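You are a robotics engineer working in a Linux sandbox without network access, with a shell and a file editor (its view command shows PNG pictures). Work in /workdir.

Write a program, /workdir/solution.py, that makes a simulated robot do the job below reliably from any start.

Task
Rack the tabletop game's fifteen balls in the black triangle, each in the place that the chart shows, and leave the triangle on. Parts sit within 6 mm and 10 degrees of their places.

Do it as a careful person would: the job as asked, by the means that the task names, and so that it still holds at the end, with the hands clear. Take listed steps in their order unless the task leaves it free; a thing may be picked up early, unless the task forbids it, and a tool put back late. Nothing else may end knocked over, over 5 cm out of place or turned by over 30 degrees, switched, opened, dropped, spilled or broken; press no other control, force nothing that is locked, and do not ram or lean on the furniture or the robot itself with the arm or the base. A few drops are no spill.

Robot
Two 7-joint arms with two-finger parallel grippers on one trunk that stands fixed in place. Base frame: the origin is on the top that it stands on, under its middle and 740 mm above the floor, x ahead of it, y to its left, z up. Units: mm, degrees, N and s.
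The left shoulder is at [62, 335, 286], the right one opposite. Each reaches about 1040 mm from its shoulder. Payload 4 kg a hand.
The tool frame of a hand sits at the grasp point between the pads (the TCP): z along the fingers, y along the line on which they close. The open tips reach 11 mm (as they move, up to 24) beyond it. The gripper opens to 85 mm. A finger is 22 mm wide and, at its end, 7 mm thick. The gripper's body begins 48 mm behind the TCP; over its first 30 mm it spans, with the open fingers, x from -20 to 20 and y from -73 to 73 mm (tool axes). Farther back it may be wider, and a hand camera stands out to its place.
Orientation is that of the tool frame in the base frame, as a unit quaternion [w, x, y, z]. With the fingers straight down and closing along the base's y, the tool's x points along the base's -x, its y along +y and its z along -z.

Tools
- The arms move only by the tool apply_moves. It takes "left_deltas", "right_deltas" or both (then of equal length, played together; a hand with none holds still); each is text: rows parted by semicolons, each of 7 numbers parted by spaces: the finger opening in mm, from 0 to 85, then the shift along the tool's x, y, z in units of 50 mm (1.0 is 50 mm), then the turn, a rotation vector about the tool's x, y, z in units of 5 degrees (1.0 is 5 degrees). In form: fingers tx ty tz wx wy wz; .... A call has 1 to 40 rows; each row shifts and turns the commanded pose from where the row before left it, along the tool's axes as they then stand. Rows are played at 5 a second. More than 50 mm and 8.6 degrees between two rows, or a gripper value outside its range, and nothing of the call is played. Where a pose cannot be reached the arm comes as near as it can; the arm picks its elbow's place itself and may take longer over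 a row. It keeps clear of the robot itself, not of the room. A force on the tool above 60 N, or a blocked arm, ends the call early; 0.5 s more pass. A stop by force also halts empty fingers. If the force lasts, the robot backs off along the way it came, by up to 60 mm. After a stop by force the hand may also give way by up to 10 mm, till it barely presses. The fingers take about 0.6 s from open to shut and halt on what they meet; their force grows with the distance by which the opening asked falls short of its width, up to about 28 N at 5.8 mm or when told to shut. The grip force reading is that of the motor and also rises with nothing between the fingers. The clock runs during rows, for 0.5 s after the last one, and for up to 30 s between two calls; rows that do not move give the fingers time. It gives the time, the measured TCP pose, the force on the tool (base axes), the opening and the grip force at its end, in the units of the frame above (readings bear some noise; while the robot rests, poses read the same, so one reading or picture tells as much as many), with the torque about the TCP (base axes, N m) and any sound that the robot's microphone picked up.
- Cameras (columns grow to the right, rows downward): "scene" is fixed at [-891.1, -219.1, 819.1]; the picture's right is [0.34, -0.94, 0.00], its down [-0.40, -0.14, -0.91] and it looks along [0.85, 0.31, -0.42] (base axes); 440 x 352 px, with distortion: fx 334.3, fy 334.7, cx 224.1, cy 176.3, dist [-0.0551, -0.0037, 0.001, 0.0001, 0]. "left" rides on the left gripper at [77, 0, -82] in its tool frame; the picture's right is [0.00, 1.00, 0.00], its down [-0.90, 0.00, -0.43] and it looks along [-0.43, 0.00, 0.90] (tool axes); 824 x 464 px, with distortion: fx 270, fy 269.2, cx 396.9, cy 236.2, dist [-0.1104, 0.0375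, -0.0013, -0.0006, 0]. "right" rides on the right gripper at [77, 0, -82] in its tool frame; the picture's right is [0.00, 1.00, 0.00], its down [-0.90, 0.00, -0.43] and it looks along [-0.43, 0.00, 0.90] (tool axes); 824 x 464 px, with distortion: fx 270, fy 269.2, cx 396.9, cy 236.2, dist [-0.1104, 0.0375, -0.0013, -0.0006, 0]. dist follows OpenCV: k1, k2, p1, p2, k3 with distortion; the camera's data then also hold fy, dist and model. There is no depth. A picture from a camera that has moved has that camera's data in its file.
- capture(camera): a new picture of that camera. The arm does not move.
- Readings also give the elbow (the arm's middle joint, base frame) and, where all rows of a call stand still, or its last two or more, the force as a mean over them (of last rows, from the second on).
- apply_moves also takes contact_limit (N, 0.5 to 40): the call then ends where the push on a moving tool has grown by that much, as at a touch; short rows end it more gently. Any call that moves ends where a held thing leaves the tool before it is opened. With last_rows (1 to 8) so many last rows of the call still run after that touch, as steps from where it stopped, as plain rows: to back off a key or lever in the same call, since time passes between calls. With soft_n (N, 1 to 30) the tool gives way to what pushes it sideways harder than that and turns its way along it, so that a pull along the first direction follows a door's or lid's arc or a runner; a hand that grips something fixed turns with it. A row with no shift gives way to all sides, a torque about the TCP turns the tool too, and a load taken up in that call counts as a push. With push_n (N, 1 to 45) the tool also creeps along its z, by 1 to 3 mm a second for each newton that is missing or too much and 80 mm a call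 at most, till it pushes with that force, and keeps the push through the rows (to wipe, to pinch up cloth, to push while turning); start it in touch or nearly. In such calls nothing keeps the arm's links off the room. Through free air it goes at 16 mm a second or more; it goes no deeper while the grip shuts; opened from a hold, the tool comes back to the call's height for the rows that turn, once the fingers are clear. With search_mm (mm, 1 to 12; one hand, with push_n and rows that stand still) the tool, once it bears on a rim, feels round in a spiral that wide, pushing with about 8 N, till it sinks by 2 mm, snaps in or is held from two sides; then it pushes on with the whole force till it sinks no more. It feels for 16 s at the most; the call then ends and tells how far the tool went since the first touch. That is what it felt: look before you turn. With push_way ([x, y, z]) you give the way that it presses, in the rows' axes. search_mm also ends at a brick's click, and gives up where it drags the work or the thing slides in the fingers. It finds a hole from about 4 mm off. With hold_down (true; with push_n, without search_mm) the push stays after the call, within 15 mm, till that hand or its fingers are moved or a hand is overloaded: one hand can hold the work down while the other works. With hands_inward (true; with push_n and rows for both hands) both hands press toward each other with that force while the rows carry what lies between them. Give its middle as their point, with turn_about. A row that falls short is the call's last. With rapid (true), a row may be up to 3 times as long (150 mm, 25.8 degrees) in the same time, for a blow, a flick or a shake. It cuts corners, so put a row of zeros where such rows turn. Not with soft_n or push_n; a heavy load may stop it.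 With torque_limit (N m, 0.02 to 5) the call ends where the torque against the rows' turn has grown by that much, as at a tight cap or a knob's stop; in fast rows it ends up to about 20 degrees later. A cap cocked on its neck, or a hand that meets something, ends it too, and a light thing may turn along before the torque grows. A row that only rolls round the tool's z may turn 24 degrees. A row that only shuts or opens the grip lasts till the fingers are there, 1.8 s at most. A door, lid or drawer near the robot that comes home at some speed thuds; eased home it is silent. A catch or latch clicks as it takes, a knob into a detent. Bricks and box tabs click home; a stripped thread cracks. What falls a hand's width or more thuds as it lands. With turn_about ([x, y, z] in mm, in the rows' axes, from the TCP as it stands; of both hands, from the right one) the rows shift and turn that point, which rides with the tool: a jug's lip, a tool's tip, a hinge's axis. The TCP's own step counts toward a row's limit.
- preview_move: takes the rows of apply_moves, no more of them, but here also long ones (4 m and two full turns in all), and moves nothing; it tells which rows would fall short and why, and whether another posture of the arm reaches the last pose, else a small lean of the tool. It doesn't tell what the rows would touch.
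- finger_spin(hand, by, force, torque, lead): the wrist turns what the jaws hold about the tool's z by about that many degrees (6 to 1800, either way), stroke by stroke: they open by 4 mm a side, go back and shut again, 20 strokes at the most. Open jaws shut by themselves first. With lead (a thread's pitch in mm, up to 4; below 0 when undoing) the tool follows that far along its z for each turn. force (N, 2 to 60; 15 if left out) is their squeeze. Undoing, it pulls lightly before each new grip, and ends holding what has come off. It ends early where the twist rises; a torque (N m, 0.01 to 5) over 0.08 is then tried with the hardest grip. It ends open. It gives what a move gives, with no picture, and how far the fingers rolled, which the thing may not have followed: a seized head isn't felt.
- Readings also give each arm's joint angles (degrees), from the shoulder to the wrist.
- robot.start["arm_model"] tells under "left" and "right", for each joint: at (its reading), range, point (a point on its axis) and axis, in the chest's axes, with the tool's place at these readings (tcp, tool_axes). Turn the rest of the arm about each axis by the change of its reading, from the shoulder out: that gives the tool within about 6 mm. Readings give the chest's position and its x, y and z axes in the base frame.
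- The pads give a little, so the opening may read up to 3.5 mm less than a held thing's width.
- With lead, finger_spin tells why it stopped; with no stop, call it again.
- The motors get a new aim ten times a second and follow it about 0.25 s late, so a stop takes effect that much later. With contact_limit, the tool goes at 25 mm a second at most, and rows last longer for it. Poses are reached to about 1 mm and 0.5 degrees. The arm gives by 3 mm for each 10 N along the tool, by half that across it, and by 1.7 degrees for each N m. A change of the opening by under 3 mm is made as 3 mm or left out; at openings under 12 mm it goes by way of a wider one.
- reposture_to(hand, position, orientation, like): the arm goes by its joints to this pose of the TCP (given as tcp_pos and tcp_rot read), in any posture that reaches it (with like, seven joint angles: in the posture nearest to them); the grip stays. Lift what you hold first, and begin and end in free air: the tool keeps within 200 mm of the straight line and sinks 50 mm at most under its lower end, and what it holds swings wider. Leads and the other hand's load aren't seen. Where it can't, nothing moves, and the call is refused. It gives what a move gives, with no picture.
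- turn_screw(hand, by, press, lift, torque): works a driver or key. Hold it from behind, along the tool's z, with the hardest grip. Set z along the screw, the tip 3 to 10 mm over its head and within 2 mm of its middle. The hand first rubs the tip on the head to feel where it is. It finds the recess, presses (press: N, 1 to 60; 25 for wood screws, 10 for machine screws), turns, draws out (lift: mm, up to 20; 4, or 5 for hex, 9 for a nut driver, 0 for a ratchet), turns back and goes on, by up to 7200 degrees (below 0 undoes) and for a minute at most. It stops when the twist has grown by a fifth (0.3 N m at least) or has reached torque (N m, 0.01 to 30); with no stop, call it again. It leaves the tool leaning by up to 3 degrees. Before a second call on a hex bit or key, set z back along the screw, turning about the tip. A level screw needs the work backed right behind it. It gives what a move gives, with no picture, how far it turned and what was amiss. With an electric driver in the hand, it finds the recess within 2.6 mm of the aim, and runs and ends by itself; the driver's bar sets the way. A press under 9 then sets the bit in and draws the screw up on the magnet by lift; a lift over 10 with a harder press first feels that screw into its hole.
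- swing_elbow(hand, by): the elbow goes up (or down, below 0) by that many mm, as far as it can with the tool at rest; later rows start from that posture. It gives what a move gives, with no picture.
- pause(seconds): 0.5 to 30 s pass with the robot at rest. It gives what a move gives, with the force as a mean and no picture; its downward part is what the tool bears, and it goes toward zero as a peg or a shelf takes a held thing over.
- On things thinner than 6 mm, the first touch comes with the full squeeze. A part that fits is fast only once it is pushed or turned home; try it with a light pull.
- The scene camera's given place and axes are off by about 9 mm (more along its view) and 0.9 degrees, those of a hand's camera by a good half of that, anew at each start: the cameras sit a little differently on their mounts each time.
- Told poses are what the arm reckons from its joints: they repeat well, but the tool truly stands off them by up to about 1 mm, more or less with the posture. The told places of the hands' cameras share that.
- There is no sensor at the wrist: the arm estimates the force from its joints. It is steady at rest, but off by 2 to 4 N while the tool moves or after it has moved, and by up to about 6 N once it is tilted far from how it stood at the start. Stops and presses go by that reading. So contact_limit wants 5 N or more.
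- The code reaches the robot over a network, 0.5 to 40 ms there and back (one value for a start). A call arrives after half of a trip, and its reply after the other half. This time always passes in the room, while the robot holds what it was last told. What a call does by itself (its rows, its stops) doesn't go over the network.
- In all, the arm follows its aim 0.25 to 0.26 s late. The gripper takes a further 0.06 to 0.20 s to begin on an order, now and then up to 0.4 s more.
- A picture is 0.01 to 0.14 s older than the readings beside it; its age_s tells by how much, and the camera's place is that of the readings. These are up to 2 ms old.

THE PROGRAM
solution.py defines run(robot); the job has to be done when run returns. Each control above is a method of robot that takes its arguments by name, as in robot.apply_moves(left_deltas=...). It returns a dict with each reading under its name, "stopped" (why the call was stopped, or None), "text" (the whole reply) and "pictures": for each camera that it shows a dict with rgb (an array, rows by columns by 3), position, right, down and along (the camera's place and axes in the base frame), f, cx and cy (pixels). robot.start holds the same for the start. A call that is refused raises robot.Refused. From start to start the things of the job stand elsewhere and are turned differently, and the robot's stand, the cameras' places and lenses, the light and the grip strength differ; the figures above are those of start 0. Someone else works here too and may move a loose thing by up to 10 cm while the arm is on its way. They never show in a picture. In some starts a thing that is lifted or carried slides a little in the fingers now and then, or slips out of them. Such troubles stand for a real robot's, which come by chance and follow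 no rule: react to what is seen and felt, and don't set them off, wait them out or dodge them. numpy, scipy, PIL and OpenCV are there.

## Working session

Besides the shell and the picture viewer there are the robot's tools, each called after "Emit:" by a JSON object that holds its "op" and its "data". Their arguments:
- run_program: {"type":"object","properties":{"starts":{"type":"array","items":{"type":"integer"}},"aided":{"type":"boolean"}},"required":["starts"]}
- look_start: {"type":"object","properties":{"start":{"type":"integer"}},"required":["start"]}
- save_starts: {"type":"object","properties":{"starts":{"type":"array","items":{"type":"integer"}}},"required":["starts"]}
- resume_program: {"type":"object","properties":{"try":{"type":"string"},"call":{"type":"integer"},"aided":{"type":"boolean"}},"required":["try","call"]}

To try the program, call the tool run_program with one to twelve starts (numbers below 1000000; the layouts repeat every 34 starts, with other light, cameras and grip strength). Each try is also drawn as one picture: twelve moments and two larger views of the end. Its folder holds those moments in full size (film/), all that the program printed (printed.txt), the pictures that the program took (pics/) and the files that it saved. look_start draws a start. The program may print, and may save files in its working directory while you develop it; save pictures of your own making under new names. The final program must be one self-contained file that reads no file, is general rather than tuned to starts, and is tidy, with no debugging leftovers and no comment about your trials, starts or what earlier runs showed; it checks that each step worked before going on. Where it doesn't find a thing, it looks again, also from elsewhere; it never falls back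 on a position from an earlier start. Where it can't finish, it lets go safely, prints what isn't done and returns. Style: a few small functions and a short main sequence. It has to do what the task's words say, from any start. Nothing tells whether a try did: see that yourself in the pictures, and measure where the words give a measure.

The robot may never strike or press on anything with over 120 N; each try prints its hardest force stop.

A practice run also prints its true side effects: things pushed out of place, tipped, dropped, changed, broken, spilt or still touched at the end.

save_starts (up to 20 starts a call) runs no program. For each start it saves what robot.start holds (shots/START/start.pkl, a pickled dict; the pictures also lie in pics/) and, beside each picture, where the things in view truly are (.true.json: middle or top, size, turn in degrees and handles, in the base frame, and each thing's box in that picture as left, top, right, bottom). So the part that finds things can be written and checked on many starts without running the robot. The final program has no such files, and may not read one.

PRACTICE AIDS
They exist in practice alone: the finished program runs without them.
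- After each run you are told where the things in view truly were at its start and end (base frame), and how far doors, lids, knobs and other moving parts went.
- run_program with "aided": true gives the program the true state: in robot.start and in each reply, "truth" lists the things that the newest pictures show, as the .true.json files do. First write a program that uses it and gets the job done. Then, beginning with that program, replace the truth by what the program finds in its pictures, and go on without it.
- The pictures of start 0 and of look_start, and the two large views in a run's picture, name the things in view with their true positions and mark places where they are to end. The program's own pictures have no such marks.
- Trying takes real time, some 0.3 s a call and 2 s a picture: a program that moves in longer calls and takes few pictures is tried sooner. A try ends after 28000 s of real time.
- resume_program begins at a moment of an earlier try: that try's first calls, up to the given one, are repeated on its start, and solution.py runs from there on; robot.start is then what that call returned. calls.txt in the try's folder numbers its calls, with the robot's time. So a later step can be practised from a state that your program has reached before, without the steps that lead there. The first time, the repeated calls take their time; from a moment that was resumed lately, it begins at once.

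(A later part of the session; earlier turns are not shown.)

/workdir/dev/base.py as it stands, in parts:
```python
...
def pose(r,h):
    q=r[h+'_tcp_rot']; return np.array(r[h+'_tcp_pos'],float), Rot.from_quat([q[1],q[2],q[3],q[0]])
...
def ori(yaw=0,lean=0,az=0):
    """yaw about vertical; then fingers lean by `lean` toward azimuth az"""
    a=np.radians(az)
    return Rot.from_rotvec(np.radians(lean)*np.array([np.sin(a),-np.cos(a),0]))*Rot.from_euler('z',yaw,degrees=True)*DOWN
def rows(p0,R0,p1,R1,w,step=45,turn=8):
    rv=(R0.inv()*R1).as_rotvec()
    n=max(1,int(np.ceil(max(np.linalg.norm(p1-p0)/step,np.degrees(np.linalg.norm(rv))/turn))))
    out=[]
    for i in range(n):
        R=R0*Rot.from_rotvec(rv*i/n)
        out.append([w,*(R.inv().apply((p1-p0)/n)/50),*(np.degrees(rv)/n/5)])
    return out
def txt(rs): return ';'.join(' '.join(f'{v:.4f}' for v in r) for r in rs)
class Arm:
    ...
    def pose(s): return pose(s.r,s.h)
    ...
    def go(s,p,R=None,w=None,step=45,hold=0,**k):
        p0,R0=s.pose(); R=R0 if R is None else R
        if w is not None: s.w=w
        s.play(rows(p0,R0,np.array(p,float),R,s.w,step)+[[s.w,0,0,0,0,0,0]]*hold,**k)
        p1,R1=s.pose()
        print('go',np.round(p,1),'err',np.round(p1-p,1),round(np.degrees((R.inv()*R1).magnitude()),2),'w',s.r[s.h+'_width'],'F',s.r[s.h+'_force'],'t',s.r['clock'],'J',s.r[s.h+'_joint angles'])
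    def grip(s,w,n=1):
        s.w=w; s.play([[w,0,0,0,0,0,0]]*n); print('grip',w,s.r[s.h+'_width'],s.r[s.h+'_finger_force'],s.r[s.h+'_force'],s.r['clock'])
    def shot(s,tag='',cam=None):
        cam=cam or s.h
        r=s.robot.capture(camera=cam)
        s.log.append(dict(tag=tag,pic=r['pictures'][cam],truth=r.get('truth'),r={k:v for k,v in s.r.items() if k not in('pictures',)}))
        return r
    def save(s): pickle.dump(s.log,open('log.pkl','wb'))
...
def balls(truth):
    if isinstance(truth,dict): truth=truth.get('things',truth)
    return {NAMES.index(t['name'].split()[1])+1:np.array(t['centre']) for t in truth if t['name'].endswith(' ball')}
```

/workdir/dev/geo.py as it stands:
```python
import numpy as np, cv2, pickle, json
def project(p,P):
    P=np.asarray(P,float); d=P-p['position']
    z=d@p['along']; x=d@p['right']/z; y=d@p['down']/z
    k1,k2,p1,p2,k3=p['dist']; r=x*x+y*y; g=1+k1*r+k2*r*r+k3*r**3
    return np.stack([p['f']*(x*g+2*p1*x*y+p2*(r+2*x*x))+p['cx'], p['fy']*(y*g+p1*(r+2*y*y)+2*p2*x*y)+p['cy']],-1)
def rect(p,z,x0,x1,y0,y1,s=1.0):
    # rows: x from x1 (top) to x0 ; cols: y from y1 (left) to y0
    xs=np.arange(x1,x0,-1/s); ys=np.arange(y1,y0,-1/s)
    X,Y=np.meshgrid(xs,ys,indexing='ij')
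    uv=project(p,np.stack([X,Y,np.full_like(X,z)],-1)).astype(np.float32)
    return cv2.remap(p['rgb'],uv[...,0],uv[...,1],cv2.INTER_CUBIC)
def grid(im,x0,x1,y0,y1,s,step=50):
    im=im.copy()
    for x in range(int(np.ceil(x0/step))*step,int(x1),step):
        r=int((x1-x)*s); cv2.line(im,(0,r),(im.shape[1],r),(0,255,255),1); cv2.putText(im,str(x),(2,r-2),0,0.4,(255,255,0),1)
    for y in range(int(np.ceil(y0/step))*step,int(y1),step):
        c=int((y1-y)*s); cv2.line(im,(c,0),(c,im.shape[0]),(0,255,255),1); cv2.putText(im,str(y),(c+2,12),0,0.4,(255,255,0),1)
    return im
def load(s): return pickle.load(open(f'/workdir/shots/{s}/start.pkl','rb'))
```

```bash
cd /workdir; ls -R runs/004_start1 | head -70; cut -c1-700 runs/004_start1/printed.txt | head -70; cat runs/004_start1/calls.txt | cut -c1-150 | head -8
```

```text
runs/004_start1:
calls.txt
film
film.png
log.pkl
pics
printed.txt
solution.py

runs/004_start1/film:
00_0s.png
01_0s.png
02_5s.png
03_5s.png
04_5s.png
05_5s.png
06_11s.png
07_11s.png
08_11s.png
09_11s.png
10_12s.png
11_12s.png

runs/004_start1/pics:
000_left.json
000_left.png
000_right.json
000_right.png
000_scene.json
000_scene.png
002_right.json
002_right.png
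013_right.json
013_right.png
015_right.json
015_right.png
018_right.json
018_right.png
020_right.json
020_right.png
022_right.json
022_right.png
024_right.json
024_right.png
027_right.json
027_right.png
029_right.json
029_right.png
/workdir/runs/004_start1
dict_keys(['stopped', 'text', 'clock', 'left_tcp_pos', 'left_tcp_rot', 'left_force', 'left_moment', 'left_width', 'left_finger_force', 'left_joint angles', 'left_elbow', 'right_tcp_pos', 'right_tcp_rot', 'right_force', 'right_moment', 'right_width', 'right_finger_force', 'right_joint angles', 'right_elbow', 'chest position', 'chest axes', 'truth', 'pictures', 'arm_model'])
[{'name': 'mini one ball', 'centre': [505.0, -85.0, 69.0], 'size': [38.0, 38.0, 38.0], 'yaw': 26.0, 'tilt': 73, 'foot_top_z': [45.0, 93.0]}, {'name': 'mini nine ball', 'centre': [434.0, -259.0, 69.0], 'size': [38.0, 38.0, 38.0], 'yaw': 32.0, 'tilt': 53, 'foot_top_z': [42.0, 96.0]}, {'name': 'mini two ball', 'centre': [367.0, -258.0, 69.0], 'size': [38.0, 38.0, 38.0], 'yaw': 34.0, 'tilt': 71, 'foot_top_z': [45.0, 93.0]}, {'name': 'mini three ball', 'centre': [436.0, -89.0, 69.0], 'size': [38.0, 38.0, 38.0], 'yaw': -9.0, 'tilt': 60, 'foot_top_z': [43.0, 95.0]}, {'name': 'mini eight ball', 'centr
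go [ 400 -165  300] err [-0.1  1.   0.3] 0.26 w 85.2 F [0.1, -1.3, 1.2] t 1.3 J [147.7, -29.6, 94.7, 97.5, 29.9, 81.4, 122.8]
0.8232460021972656 dict_keys(['stopped', 'text', 'clock', 'left_tcp_pos', 'left_tcp_rot', 'left_force', 'left_moment', 'left_width', 'left_finger_force', 'left_joint angles', 'left_elbow', 'right_tcp_pos', 'right_tcp_rot', 'right_force', 'right_moment', 'right_width', 'right_finger_force', 'right_joint angles', 'right_elbow', "right joints allow a turn about the tool's z of", 'chest position', 'chest axes', 'truth', 'pictures']) []
clock: 1.3
left_tcp_pos: [448.2, 104.8, 326.4]
left_tcp_rot: [-0.001, -0.001, 1.0, 0.0]
left_force: [-0.2, -0.2, -0.8]
left_moment: [0.03, -0.01, -0.02]
left_width: 85.2
left_finger_force: 0.1
left_joint angles: [12.5, 21.3, -26.1, 78.8, 9.3, 82.0, 141.6]
left_elbow: [207.9, 302.9, 679.0]
right_tcp_pos: [399.9, -164.0, 300.3]
right_tcp_rot: [-0.001, 0.0, 1.0, -0.002]
right_force: [0.1, -1.3, 1.2]
right_moment: [0.06, -0.3, -0.04]
right_width: 85.2
right_finger_force: 0.2
right_joint angles: [147.7, -29.6, 94.7, 97.5, 29.9, 81.4, 122.8]
right_elbow: [237.9, -428.0, 655.1]
right joints allow a turn about the tool's z of: [320.0, -90.0]
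chest position: [0.0, -0.1, 285.8]
chest axes: [[1.0, 0.0, 0.0], [0.0, 1.0, 0.0], [0.0, 0.0, 1.0]]
1.111257791519165 dict_keys(['stopped', 'text', 'taken', 'truth', 'pictures'])
taken
[{'name': 'mini one ball', 'centre': [505.0, -85.0, 69.0], 'size': [38.0, 38.0, 38.0], 'yaw': 26.0, 'tilt': 73, 'foot_top_z': [45.0, 93.0]}, {'name': 'mini nine ball', 'centre': [434.0, -259.0, 69.0], 'size': [38.0, 38.0, 38.0], 'yaw': 32.0, 'tilt': 53, 'foot_top_z': [42.0, 96.0]}, {'name': 'mini two ball', 'centre': [367.0, -258.0, 69.0], 'size': [38.0, 38.0, 38.0], 'yaw': 34.0, 'tilt': 71, 'foot_top_z': [45.0, 93.0]}, {'name': 'mini three ball', 'centre': [436.0, -89.0, 69.0], 'size': [38.0, 38.0, 38.0], 'yaw': -9.0, 'tilt': 60, 'foot_top_z': [43.0, 95.0]}, {'name': 'mini eight ball', 'centre': [578.0, -173.0, 69.0], 'size': [38.0, 38.0, 38.0], 'yaw': 17.0, 'tilt': 66, 'foot_top_z': [44.0,
[805, -89, 75] right hand would fall short: row 2, 3 (row 2: joint 1 at its end (1 is at the shoulder); short by 5.0 mm and 0.0 degrees; no clear posture reaches the last pose from here; it does with the tool turned by [21.0, -21.0, 0.0] degrees about the base axes)
[805, -89, 75] right hand would fall short: row 3 (row 3: joint 1 at its end (1 is at the shoulder); short by 102.0 mm and 2.0 degrees; another posture of the arm reaches the last pose)
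[805, -89, 75] right hand would fall short: row 3 (row 3: joint 1 at its end (1 is at the shoulder); short by 64.0 mm and 2.0 degrees; another posture of the arm reaches the last pose)
[805, -89, 75] right hand would fall short: row 3 (row 3: joint 1 at its end (1 is at the shoulder); short by 19.0 mm and 1.0 degrees; another posture of the arm reaches the last pose)
[755, -89, 75] right hand would fall short: row 3 (row 3: joint 1 at its end (1 is at the shoulder); short by 111.0 mm and 0.0 degrees; no clear posture reaches the last pose from here; it does with the tool turned by [11.0, -11.0, 0.0] degrees about the base axes)
[805, -241, 75] right hand would fall short: row 3 (row 3: joint 1 at its end (1 is at the shoulder); short by 47.0 mm and 0.0 degrees; no clear posture reaches the last pose from here; it does with the tool turned by [0.0, -15.0, 0.0] degrees about the base axes)
[805, -89, 180] right hand would fall short: row 3 (row 3: joint 1 at its end (1 is at the shoulder); short by 46.0 mm and 2.0 degrees; another posture of the arm reaches the last pose)
[805, -89, 75] right hand would fall short: row 3, 4, 5, 6 (row 3: joint 7 at its end (1 is at the shoulder); short by 39.0 mm and 14.0 degrees; another posture of the arm reaches the last pose)
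[805, -89, 75] right hand would fall short: row 6 (row 6: joint 1 at its end (1 is at the shoulder); short by 11.0 mm and 4.0 degrees; another posture of the arm reaches the last pose)
go [ 400 -165  200] err [-0.1  0.2 -0.4] 0.04 w 85.2 F [1.2, -0.3, 1.2] t 2.8 J [160.3, -51.5, 108.8, 89.4, 28.9, 89.6, 124.8]
go [ 560 -165  200] err [-0.5 -0.4  0.9] 0.12 w 85.2 F [0.3, 1.2, 1.0] t 4.2 J [174.5, -64.4, 115.8, 46.7, 39.0, 110.7, 141.6]
go [ 640 -165  200] err [ 0.8  0.1 -0.4] 0.2 w 85.2 F [-1.3, 0.3, 1.1] t 5.5 J [170.0, -57.1, 116.0, 60.1, 49.0, 87.1, 138.8]
go [ 690 -165  140] err [0.3 0.3 0.4] 0.1 w 85.2 F [-0.9, -2.2, 0.1] t 6.5 J [169.2, -59.7, 119.7, 67.2, 57.3, 71.3, 134.1]
go [ 690 -165  200] err [ -1.5  -0.3 -28.3] 41.77 w 85.2 F [0.0, -0.5, 0.9] t 9.2 J [167.6, -79.5, 74.0, 65.6, 95.4, 102.8, 175.4]
go [ 690 -165  200] err [ -1.4  -0.4 -28. ] 122.0 w 85.2 F [0.1, -0.7, 0.9] t 9.9 J [167.6, -79.4, 74.0, 65.5, 95.4, 102.8, 175.4]
grip 40 40.4 0.1 [0.1, -0.5, 0.9] 11.0
grip 0 0.0 29.2 [0.2, -0.5, 0.8] 12.1
1 1.3 s apply_moves
2 1.3 s capture
3 1.3 s preview_move
4 1.3 s preview_move
5 1.3 s preview_move
6 1.3 s preview_move
7 1.3 s preview_move
8 1.3 s preview_move
```

View /workdir/runs/004_start1/film.png

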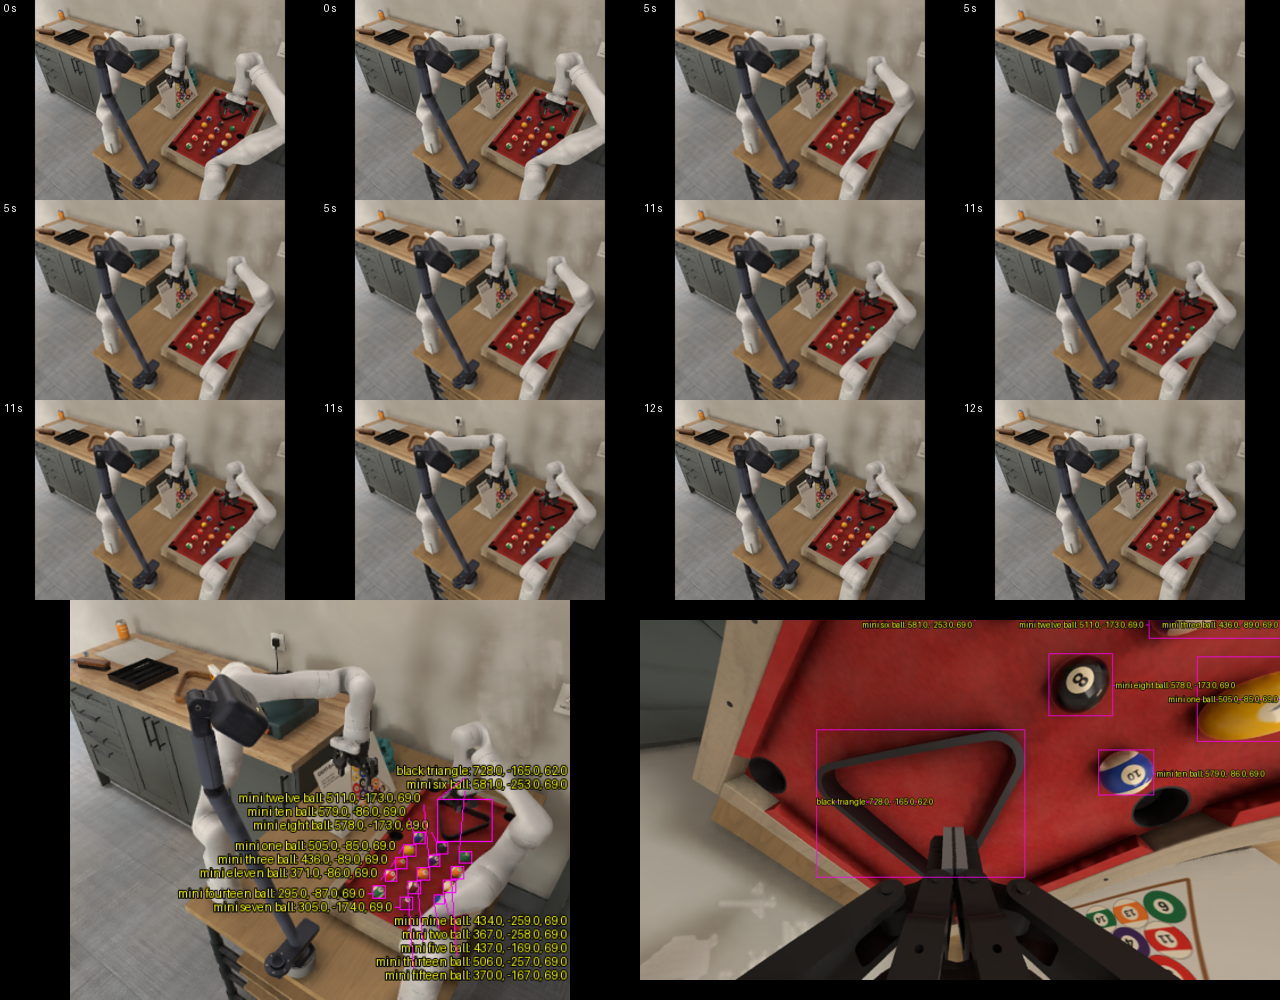

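```bash
cd /workdir; python3 - <<'E'
import pickle,numpy as np
from PIL import Image
L=pickle.load(open('runs/004_start1/log.pkl','rb'))
for e in L:
    print(e['tag'],[t for t in e['truth'] if 'ball' not in t['name']], e['pic']['age_s'])
ims=[e['pic']['rgb'] for e in L]
Image.fromarray(np.vstack([np.hstack([ims[1],ims[2]]),np.hstack([ims[3],ims[4]]),np.hstack([ims[0],ims[7]])])).save('/tmp/a.png')
import sys; sys.path.insert(0,'dev')
from geo import *
for s in range(34):
    d=load(s); print(s,d['right_joint angles'],d['left_joint angles'])
E
```

```text
a [{'name': 'tabletop pool game', 'centre': [560.0, -165.0, 38.0], 'size': [760.0, 420.0, 76.0], 'yaw': 0.0, 'tilt': 0, 'foot_top_z': [0.0, 76.0]}] 0.049
b [{'name': 'tabletop pool game', 'centre': [560.0, -165.0, 38.0], 'size': [760.0, 420.0, 76.0], 'yaw': 0.0, 'tilt': 0, 'foot_top_z': [0.0, 76.0]}] 0.026
c [{'name': 'tabletop pool game', 'centre': [560.0, -165.0, 38.0], 'size': [760.0, 420.0, 76.0], 'yaw': 0.0, 'tilt': 0, 'foot_top_z': [0.0, 76.0]}] 0.04
d [{'name': 'black triangle', 'centre': [728.0, -165.0, 62.0], 'size': [208.0, 188.0, 24.0], 'yaw': 90.0, 'tilt': 0, 'foot_top_z': [50.0, 74.0]}] 0.024
e [{'name': 'black triangle', 'centre': [728.0, -165.0, 62.0], 'size': [208.0, 188.0, 24.0], 'yaw': 90.0, 'tilt': 0, 'foot_top_z': [50.0, 74.0]}] 0.043
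f [{'name': 'black triangle', 'centre': [728.0, -165.0, 62.0], 'size': [208.0, 188.0, 24.0], 'yaw': 90.0, 'tilt': 0, 'foot_top_z': [50.0, 74.0]}] 0.028
g [{'name': 'black triangle', 'centre': [728.0, -165.0, 62.0], 'size': [208.0, 188.0, 24.0], 'yaw': 90.0, 'tilt': 0, 'foot_top_z': [50.0, 74.0]}] 0.047
h [{'name': 'black triangle', 'centre': [728.0, -165.0, 62.0], 'size': [208.0, 188.0, 24.0], 'yaw': 90.0, 'tilt': 0, 'foot_top_z': [50.0, 74.0]}] 0.031
i [{'name': 'black triangle', 'centre': [728.0, -165.0, 62.0], 'size': [208.0, 188.0, 24.0], 'yaw': 90.0, 'tilt': 0, 'foot_top_z': [50.0, 74.0]}] 0.039
0 [34.3, 27.3, 72.4, 83.7, -25.9, 87.6, -142.8] [22.3, 22.6, -17.0, 67.0, 6.4, 91.2, 142.0]
1 [113.2, -29.3, 67.9, 96.3, 27.1, 95.0, 134.4] [12.5, 21.3, -26.1, 78.8, 9.2, 82.0, 141.6]
2 [112.0, -32.5, 67.0, 103.5, 29.6, 90.3, 131.4] [12.9, 35.3, -30.1, 60.1, 16.9, 88.4, 141.3]
3 [-43.4, 32.0, -83.9, 81.8, 31.9, 93.6, 142.8] [18.8, 12.7, -25.7, 82.0, 5.5, 86.6, 135.7]
4 [119.0, -30.3, 72.9, 99.0, 28.8, 90.6, 131.7] [13.6, 23.6, -27.1, 80.8, 10.8, 78.2, 139.1]
5 [41.8, 12.1, 66.8, 82.4, -11.1, 92.7, -156.0] [17.9, 34.4, -22.1, 51.9, 12.3, 95.6, 144.8]
6 [93.9, -23.1, 61.2, 97.6, 20.2, 93.8, 146.6] [13.2, 35.8, -30.5, 59.7, 17.3, 88.5, 140.7]
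7 [28.8, 27.9, 66.1, 80.5, -25.4, 87.6, -144.3] [42.1, 12.0, 3.4, 76.0, -0.8, 92.0, 140.9]
8 [124.0, -30.1, 73.9, 92.4, 29.0, 95.8, 130.7] [19.4, 36.1, -22.5, 53.4, 13.0, 92.5, 142.6]
9 [113.3, -28.2, 68.3, 94.1, 26.2, 96.4, 135.5] [22.7, 36.7, -17.7, 50.9, 10.5, 93.7, 143.6]
10 [110.8, -31.1, 65.0, 98.9, 28.1, 94.6, 133.3] [45.8, 12.4, 7.6, 77.7, -1.6, 90.1, 141.7]
11 [-44.6, 31.9, -80.1, 89.6, 31.5, 85.1, 143.3] [10.3, 23.5, -31.4, 80.3, 12.2, 79.5, 138.2]
12 [116.0, -40.3, 76.2, 99.2, 39.1, 91.8, 137.6] [18.3, 23.5, -21.0, 80.1, 8.4, 78.0, 140.7]
13 [27.5, 25.8, 68.2, 78.3, -23.8, 91.3, -142.1] [33.2, 27.0, -7.6, 59.2, 3.4, 93.9, 140.2]
14 [-48.4, 31.6, -82.7, 90.8, 31.5, 85.4, 144.3] [24.8, 38.0, -16.0, 50.9, 9.8, 92.1, 142.8]
15 [123.1, -29.3, 73.4, 91.0, 28.2, 97.1, 132.0] [24.2, 23.0, -15.1, 64.7, 5.9, 93.0, 142.1]
16 [31.4, 27.4, 68.3, 80.8, -25.3, 88.5, -144.8] [25.0, 37.6, -15.1, 49.2, 9.2, 94.0, 143.5]
17 [119.2, -32.2, 73.3, 103.3, 30.7, 87.4, 129.7] [16.5, 35.8, -25.1, 59.8, 14.3, 87.2, 141.8]
18 [109.9, -29.9, 64.2, 95.6, 26.9, 97.5, 134.8] [30.5, 24.9, -8.6, 59.5, 3.6, 95.9, 142.1]
19 [84.4, -11.8, 47.8, 95.7, 8.7, 92.3, 143.1] [23.3, 22.1, -14.8, 67.1, 5.5, 91.5, 143.1]
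20 [29.5, 25.3, 69.6, 78.5, -23.6, 91.8, -142.6] [45.4, 11.9, 7.7, 75.4, -1.6, 92.8, 142.1]
21 [34.7, 30.1, 65.0, 81.3, -27.2, 85.5, -150.7] [26.7, 23.9, -12.8, 59.7, 5.2, 96.9, 142.1]
22 [117.4, -29.0, 72.0, 96.8, 27.4, 92.5, 133.3] [25.3, 39.3, -16.7, 53.5, 10.5, 88.4, 141.3]
23 [42.2, 23.2, 75.7, 89.5, -22.6, 84.8, -145.5] [21.6, 13.6, -23.6, 81.2, 5.3, 86.3, 135.1]
24 [111.9, -28.1, 66.9, 93.1, 25.9, 97.9, 136.1] [17.3, 35.1, -23.7, 55.8, 13.3, 91.4, 143.2]
25 [111.8, -29.5, 66.4, 96.0, 27.0, 96.0, 134.6] [21.2, 23.3, -19.8, 66.9, 7.7, 91.0, 140.7]
26 [-44.3, 31.9, -79.9, 89.4, 31.5, 85.1, 143.1] [34.7, 27.5, -6.1, 56.9, 2.8, 95.6, 140.2]
27 [114.4, -28.6, 69.3, 95.2, 26.7, 95.1, 134.8] [25.5, 38.9, -16.9, 47.0, 10.6, 95.2, 142.1]
28 [41.4, 28.6, 72.5, 88.3, -27.4, 83.0, -147.5] [27.7, 24.2, -11.9, 62.9, 4.8, 93.4, 141.8]
29 [-51.8, 38.5, -92.6, 93.9, 38.5, 88.6, 137.4] [21.4, 37.2, -21.3, 51.0, 12.8, 93.6, 142.1]
30 [121.6, -39.0, 82.9, 99.0, 38.7, 87.4, 137.3] [37.5, 25.9, 1.8, 57.6, -0.9, 96.5, 144.1]
31 [113.4, -27.0, 72.0, 98.7, 25.6, 90.2, 136.7] [26.0, 25.5, -16.5, 63.9, 7.1, 91.5, 139.2]
32 [108.6, -32.4, 62.7, 100.5, 28.6, 95.0, 132.6] [33.7, 27.4, -7.2, 55.5, 3.5, 97.3, 140.3]
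33 [120.9, -41.0, 77.8, 96.6, 40.0, 92.8, 135.5] [28.0, 11.8, -14.1, 76.4, 2.8, 92.0, 138.4]
```

View /tmp/a.png

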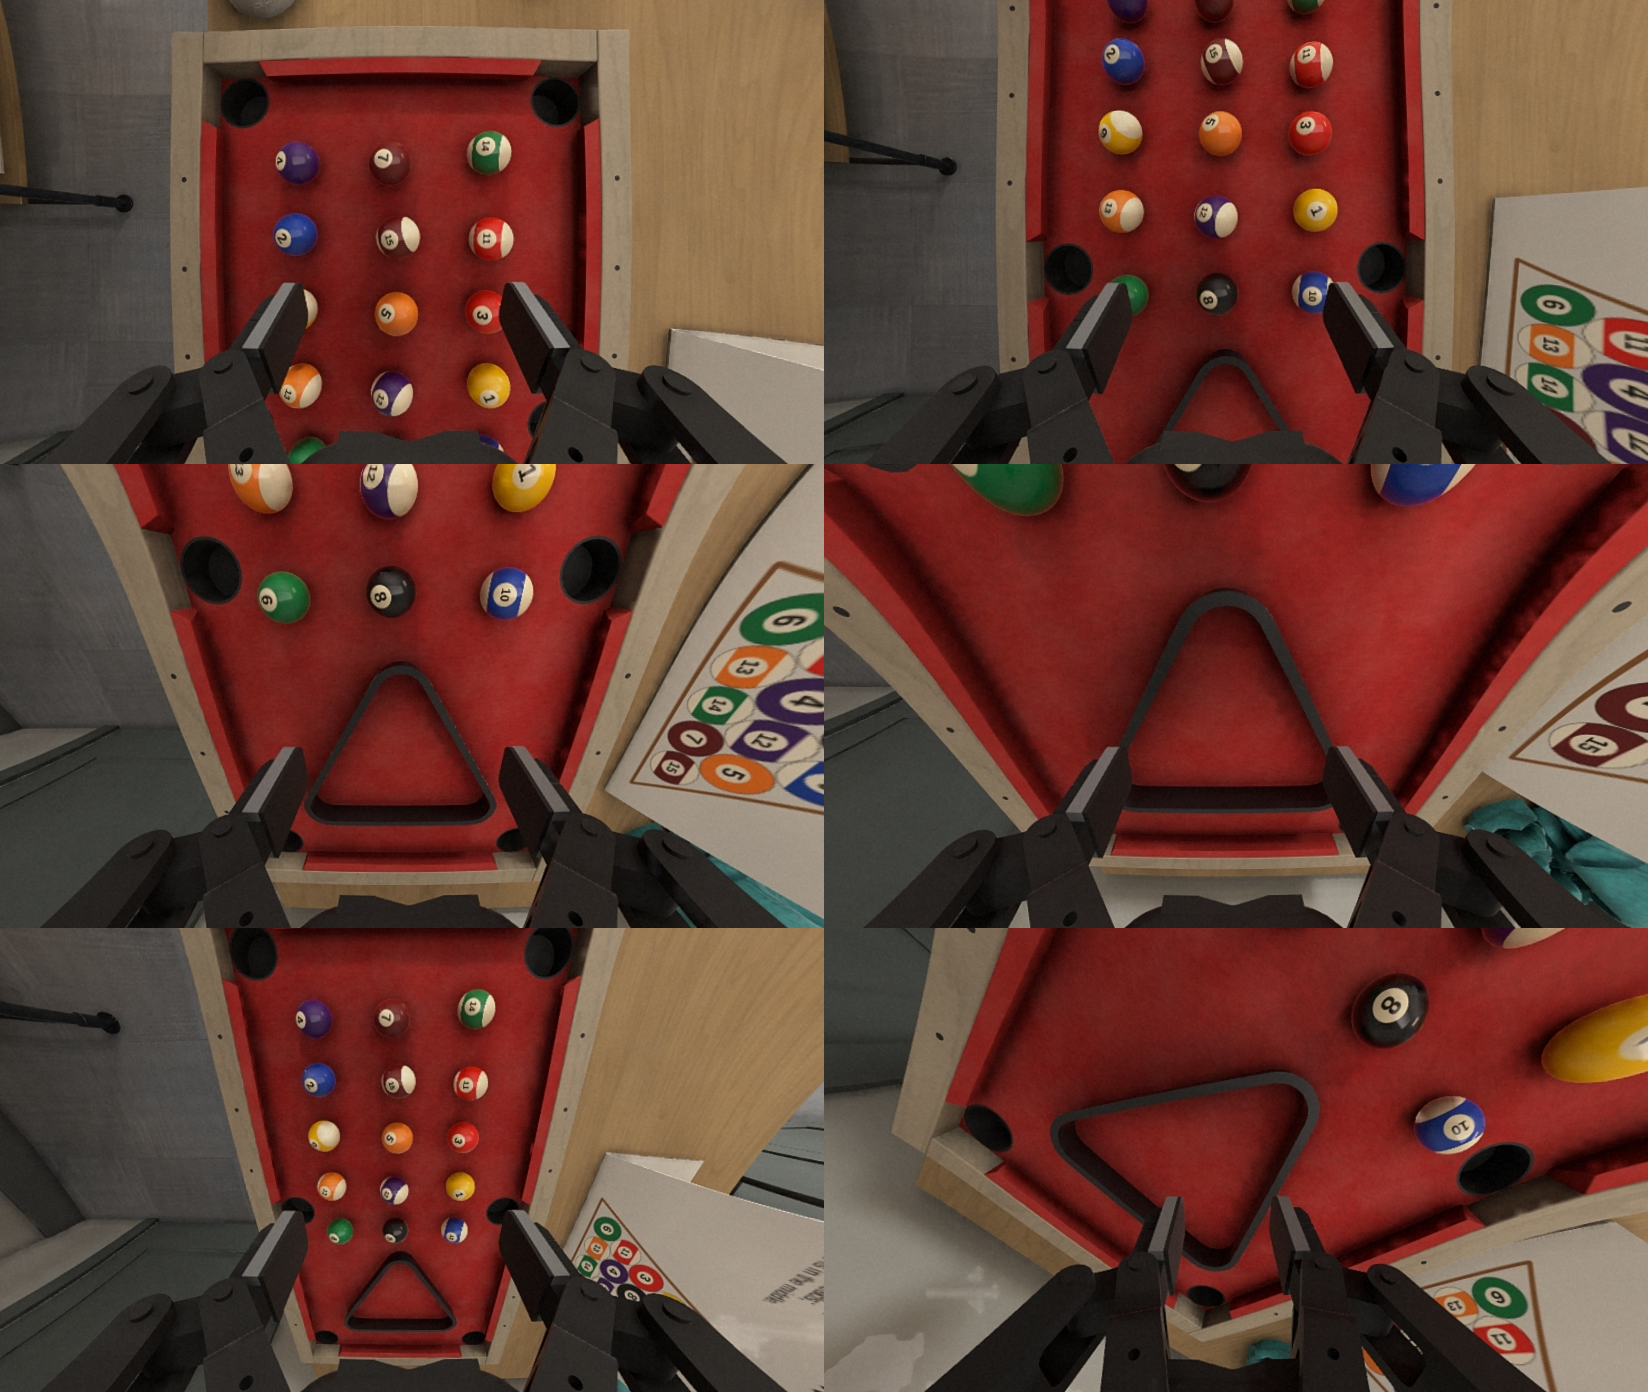

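```bash
cd /workdir; cat >> dev/base.py <<'E'
def quat(R):
    q=R.as_quat(); return [q[3],q[0],q[1],q[2]]
def tip(w): return 11+np.sqrt(57.5**2-(37-(85-w)/2)**2)-44
def setup(robot):
    l=Arm(robot,'left'); p,R=l.pose(); l.go([p[0],p[1],450]); l.go([300,330,450])
    a=Arm(robot); a.r=l.r
    a.r=robot.reposture_to(hand='right',position=[450,-200,300],orientation=quat(ori(180,15)),like=[-20,20,0,100,0,45,-20])
    print(a.r['right_joint angles'],a.r['right_tcp_pos'],a.r['clock'])
    return a
E
cat > dev/e2.py <<'E'
def run(robot):
    a=setup(robot)
    B=balls(a.shot('a')['truth'])
    p0,R0=a.pose()
    for p,R in [([794,-89,87],ori(180)),([794,-89,87],ori(180,10,18)),([794,-89,87],ori(180,12,18)),([794,-89,87],ori(180,15,18)),([794,-89,130],ori(180,15,18)),([794,-89,200],ori(180,20,18)),([794,-241,87],ori(180,8,7)),([255,-256,87],ori(180,0,0)),([255,-256,87],ori(180,-15,0))]:
        r=robot.preview_move(right_deltas=txt(rows(p0,R0,np.array(p,float),R,85,50,30)))
        print(p,r['text'][:200])
    def now(n): 
        a.r=robot.pause(seconds=0.5); return balls(a.r['truth']).get(n)
    for n,h in [(8,1),(10,10),(6,20),(12,30)]:
        b=B[n]; R=ori(180,0)
        a.go(b+[0,0,70],R,w=56)
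        a.go(b+[0,0,18],R); a.shot('at')
        a.grip(0); a.shot('held')
        a.go(b+[0,0,18+h],R); 
        print('before',balls(a.shot('up')['truth'])[n])
        a.grip(44)
        for i in range(4): print(h,now(n))
        print('after',balls(a.shot('dropped')['truth'])[n])
        a.go(b+[0,0,80],R)
    # nudge
    b=balls(a.shot('x')['truth'])[1]; R=ori(180,0)
    a.go(b+[-32,0,70],R,w=0); a.go(b+[-34,0,19],R)
    a.go(b+[-24,0,19],R,step=2)
    for i in range(6): print('nudge',balls(a.shot('n')['truth']).get(1),now(1))
    a.go(b+[-32,0,70],R)
    b=balls(a.shot('x')['truth'])[13]
    a.go(b+[-32,0,70],R,w=0); a.go(b+[-34,0,19],R)
    a.go(b+[-14,0,19],R,step=10)
    for i in range(6): print('nudge fast',balls(a.shot('n')['truth']).get(13),now(13))
    a.go(b+[-32,0,70],R)
    # triangle
    R=ori(180,10)
    a.go([700,-165,140],R); a.go([700,-165,86],R); a.shot('t')
    a.go([645,-165,86],R,step=3,contact_limit=8)
    print([t for t in a.shot('t')['truth'] if 'ball' not in t['name']])
    a.go([700,-165,86],R);a.go([700,-165,200],R); print([t for t in a.shot('t')['truth'] if 'ball' not in t['name']])
    a.save()
E
cat dev/base.py dev/e2.py > solution.py
```

```text
(no output)
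```

Emit:
{"op": "run_program", "data": {"starts": [1], "aided": true}}

```text
start 1: the program ran to its end; ended at 85 s after 111 calls; force stops 0; side effects: none; picture: runs/005_start1/film.png
truly, at the start (base frame, mm): mini one ball middle [505.0, -85.0, 69.0], turned 26.0 degrees; mini nine ball middle [434.0, -259.0, 69.0], turned 32.0 degrees; mini two ball middle [367.0, -258.0, 69.0], turned 34.0 degrees; mini three ball middle [436.0, -89.0, 69.0], turned -9.0 degrees; mini eight ball middle [578.0, -173.0, 69.0], turned 17.0 degrees; mini ten ball middle [579.0, -86.0, 69.0], turned -4.0 degrees; mini eleven ball middle [371.0, -86.0, 69.0], turned -4.0 degrees; mini four ball middle [304.0, -256.0, 69.0], turned 5.0 degrees; mini twelve ball middle [511.0, -173.0, 69.0], turned -18.0 degrees; mini five ball middle [437.0, -169.0, 69.0], turned -29.0 degrees; mini six ball middle [581.0, -253.0, 69.0], turned -3.0 degrees; mini thirteen ball middle [506.0, -257.0, 69.0], turned -17.0 degrees; mini fourteen ball middle [295.0, -87.0, 69.0], turned -9.0 degrees; mini seven ball middle [305.0, -174.0, 69.0], turned -1.0 degrees; mini fifteen ball middle [370.0, -167.0, 69.0], turned 15.0 degrees; rack chart middle [671.0, 236.0, 120.0], turned -5.0 degrees
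truly, at the end (base frame, mm): mini one ball middle [512.0, -85.0, 69.0], turned 27.0 degrees; mini nine ball middle [434.0, -259.0, 69.0], turned 32.0 degrees; mini two ball middle [367.0, -258.0, 69.0], turned 34.0 degrees; mini three ball middle [436.0, -89.0, 69.0], turned -9.0 degrees; mini eight ball middle [578.0, -173.0, 69.0], turned 18.0 degrees; mini ten ball middle [578.0, -86.0, 69.0], turned -4.0 degrees; mini eleven ball middle [371.0, -86.0, 69.0], turned -4.0 degrees; mini four ball middle [304.0, -256.0, 69.0], turned 5.0 degrees; mini twelve ball middle [512.0, -172.0, 69.0], turned -18.0 degrees; mini five ball middle [437.0, -169.0, 69.0], turned -29.0 degrees; mini six ball middle [579.0, -253.0, 69.0], turned -3.0 degrees; mini thirteen ball middle [523.0, -256.0, 69.0], turned -29.0 degrees; mini fourteen ball middle [295.0, -87.0, 69.0], turned -9.0 degrees; mini seven ball middle [305.0, -174.0, 69.0], turned -1.0 degrees; mini fifteen ball middle [370.0, -167.0, 69.0], turned 15.0 degrees; black triangle middle [722.0, -165.0, 62.0], turned 90.0 degrees
[6.5, 33.7, -19.3, 93.5, 12.9, 55.0, -30.1]
go [473. -85. 139.] err [0.5 0.1 0.2] 0.62 w 0.0 F [0.3, -2.3, 1.3] t 56.2 J [18.8, 34.9, -18.4, 93.0, 12.8, 54.5, -42.1]
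go [471. -85.  88.] err [-0.3  0.2 -0.6] 0.2 w 0.0 F [-0.2, 0.7, 2.3] t 57.1 J [18.8, 39.3, -18.5, 97.1, 15.9, 46.2, -44.3]
go [481. -85.  88.] err [0.2 0.  0.3] 0.23 w 0.0 F [0.7, 0.9, 1.9] t 58.8 J [18.3, 40.0, -18.4, 95.2, 15.8, 47.3, -43.4]
nudge [512. -85.  69.] [512. -85.  69.]
nudge [512. -85.  69.] [512. -85.  69.]
nudge [512. -85.  69.] [512. -85.  69.]
nudge [512. -85.  69.] [512. -85.  69.]
nudge [512. -85.  69.] [512. -85.  69.]
nudge [512. -85.  69.] [512. -85.  69.]
go [473. -85. 139.] err [0.2 0.  0.8] 0.26 w 0.0 F [1.5, 0.5, 1.2] t 65.9 J [17.7, 34.7, -19.7, 93.7, 13.7, 53.8, -42.3]
go [ 474. -257.  139.] err [-0.5  0.6 -0.1] 0.16 w 0.0 F [-0.8, -0.1, 0.2] t 67.4 J [-3.8, 28.3, -19.3, 105.6, 12.1, 47.9, -21.4]
go [ 472. -257.   88.] err [-0.2 -1.1 -0.5] 0.49 w 0.0 F [0.4, -1.4, 3.0] t 68.3 J [-1.8, 33.5, -16.8, 108.7, 14.6, 40.2, -23.5]
go [ 492. -257.   88.] err [0.5 0.4 0.9] 0.11 w 0.0 F [-0.6, -0.3, 0.9] t 69.4 J [-2.9, 35.2, -18.1, 105.1, 15.6, 42.0, -23.8]
nudge fast [ 523. -256.   69.] [ 523. -256.   69.]
nudge fast [ 523. -256.   69.] [ 523. -256.   69.]
nudge fast [ 523. -256.   69.] [ 523. -256.   69.]
nudge fast [ 523. -256.   69.] [ 523. -256.   69.]
nudge fast [ 523. -256.   69.] [ 523. -256.   69.]
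nudge fast [ 523. -256.   69.] [ 523. -256.   69.]
go [ 474. -257.  139.] err [-0.8 -0.4 -0.1] 0.34 w 0.0 F [0.6, 0.3, 1.4] t 76.4 J [-4.4, 28.3, -20.1, 105.9, 12.8, 47.8, -22.1]
go [ 700 -165  140] err [ 1.5  1.1 -0.7] 0.64 w 0.0 F [-0.2, 0.7, 1.1] t 78.1 J [9.2, 50.7, -14.6, 61.2, 16.4, 60.9, -24.7]
go [ 700 -165   86] err [-0.3 -0.6 -0.4] 0.39 w 0.0 F [-0.1, -0.9, 2.7] t 79.0 J [8.4, 53.4, -15.0, 66.5, 18.5, 52.3, -26.8]
go [ 645 -165   86] err [ 0.4 -0.3 -0.5] 0.56 w 0.0 F [1.7, -0.5, 0.5] t 83.3 J [9.4, 47.1, -14.0, 80.4, 19.1, 44.8, -30.4]
[{'name': 'tabletop pool game', 'centre': [560.0, -165.0, 38.0], 'size': [760.0, 420.0, 76.0], 'yaw': 0.0, 'tilt': 0, 'foot_top_z': [0.0, 76.0]}]
go [ 700 -165   86] err [-0.3 -0.7 -0.5] 0.55 w 0.0 F [0.4, -0.4, 2.5] t 84.2 J [8.7, 53.7, -14.4, 65.6, 17.7, 53.4, -26.3]
go [ 700 -165  200] err [0.2 1.4 0.9] 0.49 w 0.0 F [-2.6, 0.7, 1.5] t 85.5 J [9.3, 47.0, -15.2, 57.1, 15.7, 67.8, -23.3]
[{'name': 'black triangle', 'centre': [722.0, -165.0, 62.0], 'size': [208.0, 188.0, 24.0], 'yaw': 90.0, 'tilt': 0, 'foot_top_z': [50.0, 74.0]}]
```

```bash
cd /workdir; cut -c1-230 runs/005_start1/printed.txt | head -72; python3 - <<'E'
import pickle,numpy as np
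from PIL import Image
L=pickle.load(open('runs/005_start1/log.pkl','rb'))
ims=[e['pic']['rgb'] for e in L]
Image.fromarray(np.vstack([np.hstack([ims[0],ims[1]]),np.hstack([ims[2],ims[15]])])).save('/tmp/a.png')
E
```

```text
go [448.2 104.8 450. ] err [-0.2  0.8  0.5] 0.16 w 85.2 F [2.2, 2.0, -1.7] t 1.1 J [15.1, 22.0, -26.6, 54.9, 9.9, 105.0, 142.5]
go [300 330 450] err [0.4 0.1 0.5] 0.11 w 85.2 F [1.6, -1.1, 0.1] t 3.3 J [21.7, -10.4, 16.7, 89.0, 2.9, 100.9, 175.3]
[2.5, 6.5, -22.5, 103.6, 10.6, 57.1, -29.2] [449.7, -200.5, 300.0] 12.2
[794, -89, 87] right hand would fall short: row 9 (row 9: joint 4 at its end (1 is at the shoulder); short by 46.0 mm and 2.0 degrees; no clear posture reaches the last pose from here; it does with the tool turned b
[794, -89, 87] every row is in reach
[794, -89, 87] every row is in reach
[794, -89, 87] every row is in reach
[794, -89, 130] every row is in reach
[794, -89, 200] every row is in reach
[794, -241, 87] every row is in reach
[255, -256, 87] every row is in reach
[255, -256, 87] every row is in reach
go [ 578. -173.  139.] err [0.  1.  0.7] 0.16 w 55.9 F [-0.7, 0.2, 0.5] t 14.5 J [6.5, 41.6, -18.3, 79.9, 13.7, 60.7, -27.1]
go [ 578. -173.   87.] err [ 0.5 -0.1 -0.1] 0.28 w 56.4 F [0.3, 0.4, 1.2] t 15.6 J [7.1, 45.6, -16.8, 83.0, 14.7, 53.6, -28.2]
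grip 0 37.9 39.5 [-0.3, -1.4, 2.0] 17.7
go [ 578. -173.   88.] err [-0.6  0.  -0.7] 0.26 w 37.9 F [0.8, 0.5, 1.6] t 18.6 J [7.0, 45.4, -16.9, 83.3, 14.8, 53.5, -27.8]
before [ 577. -173.   70.]
grip 44 43.9 0.1 [0.9, 1.0, 1.9] 19.5
1 [ 578. -173.   69.]
1 [ 578. -173.   69.]
1 [ 578. -173.   69.]
1 [ 578. -173.   69.]
after [ 578. -173.   69.]
go [ 578. -173.  149.] err [-0.5 -0.2  0.9] 0.16 w 43.9 F [1.5, -0.7, -0.8] t 24.4 J [6.6, 40.7, -17.8, 79.4, 12.9, 61.8, -26.4]
go [579. -86. 139.] err [ 0.6  0.6 -1.1] 0.41 w 55.9 F [-0.6, -0.6, 1.5] t 25.3 J [16.2, 45.7, -17.7, 71.9, 14.3, 64.6, -35.1]
go [579. -86.  87.] err [ 0.  -0.1  0.7] 0.26 w 55.9 F [0.8, 0.9, 1.8] t 26.2 J [16.5, 49.0, -16.6, 75.4, 15.1, 57.7, -35.7]
grip 0 37.9 39.8 [-0.5, 0.4, 4.6] 27.8
go [579. -86.  97.] err [-0.7  0.5 -0.1] 0.43 w 37.9 F [1.9, -1.7, 0.1] t 28.6 J [16.5, 48.3, -16.7, 74.9, 14.9, 58.9, -35.4]
before [578. -86.  78.]
grip 44 44.4 0.1 [1.1, 0.0, 0.9] 29.9
10 [578. -86.  69.]
10 [578. -86.  69.]
10 [578. -86.  69.]
10 [578. -86.  69.]
after [578. -86.  69.]
go [579. -86. 149.] err [ 0.6 -0.3  0.2] 0.34 w 44.4 F [0.4, -0.5, 2.6] t 34.9 J [16.4, 44.8, -17.2, 71.2, 13.5, 65.9, -34.4]
go [ 581. -253.  139.] err [ 0.1  0.1 -1.3] 0.28 w 56.4 F [2.1, 0.9, 0.2] t 36.2 J [-2.8, 40.2, -18.9, 83.4, 13.8, 58.8, -18.9]
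go [ 581. -253.   87.] err [1.  0.4 0.3] 0.16 w 56.4 F [0.6, 0.1, 2.5] t 37.1 J [-1.8, 44.2, -17.3, 86.1, 15.1, 52.2, -20.1]
grip 0 37.9 39.7 [1.3, -0.8, 0.5] 38.2
go [ 581. -253.  107.] err [-0.1 -0.2 -0.3] 0.2 w 37.9 F [1.9, -0.2, 1.7] t 39.0 J [-2.1, 42.4, -17.6, 85.4, 14.4, 54.5, -19.6]
before [ 581. -253.   88.]
grip 44 44.4 0.1 [1.5, 0.0, 2.4] 39.9
20 [ 579. -253.   69.]
20 [ 579. -253.   69.]
20 [ 579. -253.   69.]
20 [ 579. -253.   69.]
after [ 579. -253.   69.]
go [ 581. -253.  149.] err [-0.5 -0.9  0.7] 0.0 w 44.4 F [1.0, 0.5, 0.6] t 44.6 J [-2.5, 39.1, -18.3, 82.7, 13.1, 60.3, -18.5]
go [ 511. -173.  139.] err [ 0.4  1.  -0.3] 0.26 w 56.4 F [1.2, -0.3, 0.0] t 45.7 J [6.6, 34.6, -19.6, 94.1, 13.9, 53.5, -31.2]
go [ 511. -173.   87.] err [ 0.   0.  -1.1] 0.11 w 56.4 F [0.2, 0.0, 0.8] t 46.6 J [7.6, 39.2, -17.7, 97.2, 15.5, 46.0, -32.3]
grip 0 37.9 40.1 [0.0, -0.7, 1.0] 48.2
go [ 511. -173.  117.] err [0.5 0.4 1.2] 0.0 w 37.9 F [1.3, 0.1, -1.0] t 48.9 J [7.1, 36.3, -18.6, 95.4, 14.1, 50.6, -31.3]
before [ 512. -172.  101.]
grip 44 43.9 0.0 [0.7, -0.3, 0.1] 50.4
30 [ 512. -172.   69.]
30 [ 512. -172.   69.]
30 [ 512. -172.   69.]
30 [ 512. -172.   69.]
after [ 512. -172.   69.]
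go [ 511. -173.  149.] err [ 0.2 -0.7 -0.3] 0.16 w 43.9 F [1.8, 0.5, 0.8] t 55.1 J [6.5, 33.7, -19.3, 93.5, 12.9, 55.0, -30.1]
go [473. -85. 139.] err [0.5 0.1 0.2] 0.62 w 0.0 F [0.3, -2.3, 1.3] t 56.2 J [18.8, 34.9, -18.4, 93.0, 12.8, 54.5, -42.1]
go [471. -85.  88.] err [-0.3  0.2 -0.6] 0.2 w 0.0 F [-0.2, 0.7, 2.3] t 57.1 J [18.8, 39.3, -18.5, 97.1, 15.9, 46.2, -44.3]
go [481. -85.  88.] err [0.2 0.  0.3] 0.23 w 0.0 F [0.7, 0.9, 1.9] t 58.8 J [18.3, 40.0, -18.4, 95.2, 15.8, 47.3, -43.4]
nudge [512. -85.  69.] [512. -85.  69.]
nudge [512. -85.  69.] [512. -85.  69.]
nudge [512. -85.  69.] [512. -85.  69.]
nudge [512. -85.  69.] [512. -85.  69.]
nudge [512. -85.  69.] [512. -85.  69.]
nudge [512. -85.  69.] [512. -85.  69.]
go [473. -85. 139.] err [0.2 0.  0.8] 0.26 w 0.0 F [1.5, 0.5, 1.2] t 65.9 J [17.7, 34.7, -19.7, 93.7, 13.7, 53.8, -42.3]
go [ 474. -257.  139.] err [-0.5  0.6 -0.1] 0.16 w 0.0 F [-0.8, -0.1, 0.2] t 67.4 J [-3.8, 28.3, -19.3, 105.6, 12.1, 47.9, -21.4]
go [ 472. -257.   88.] err [-0.2 -1.1 -0.5] 0.49 w 0.0 F [0.4, -1.4, 3.0] t 68.3 J [-1.8, 33.5, -16.8, 108.7, 14.6, 40.2, -23.5]
```

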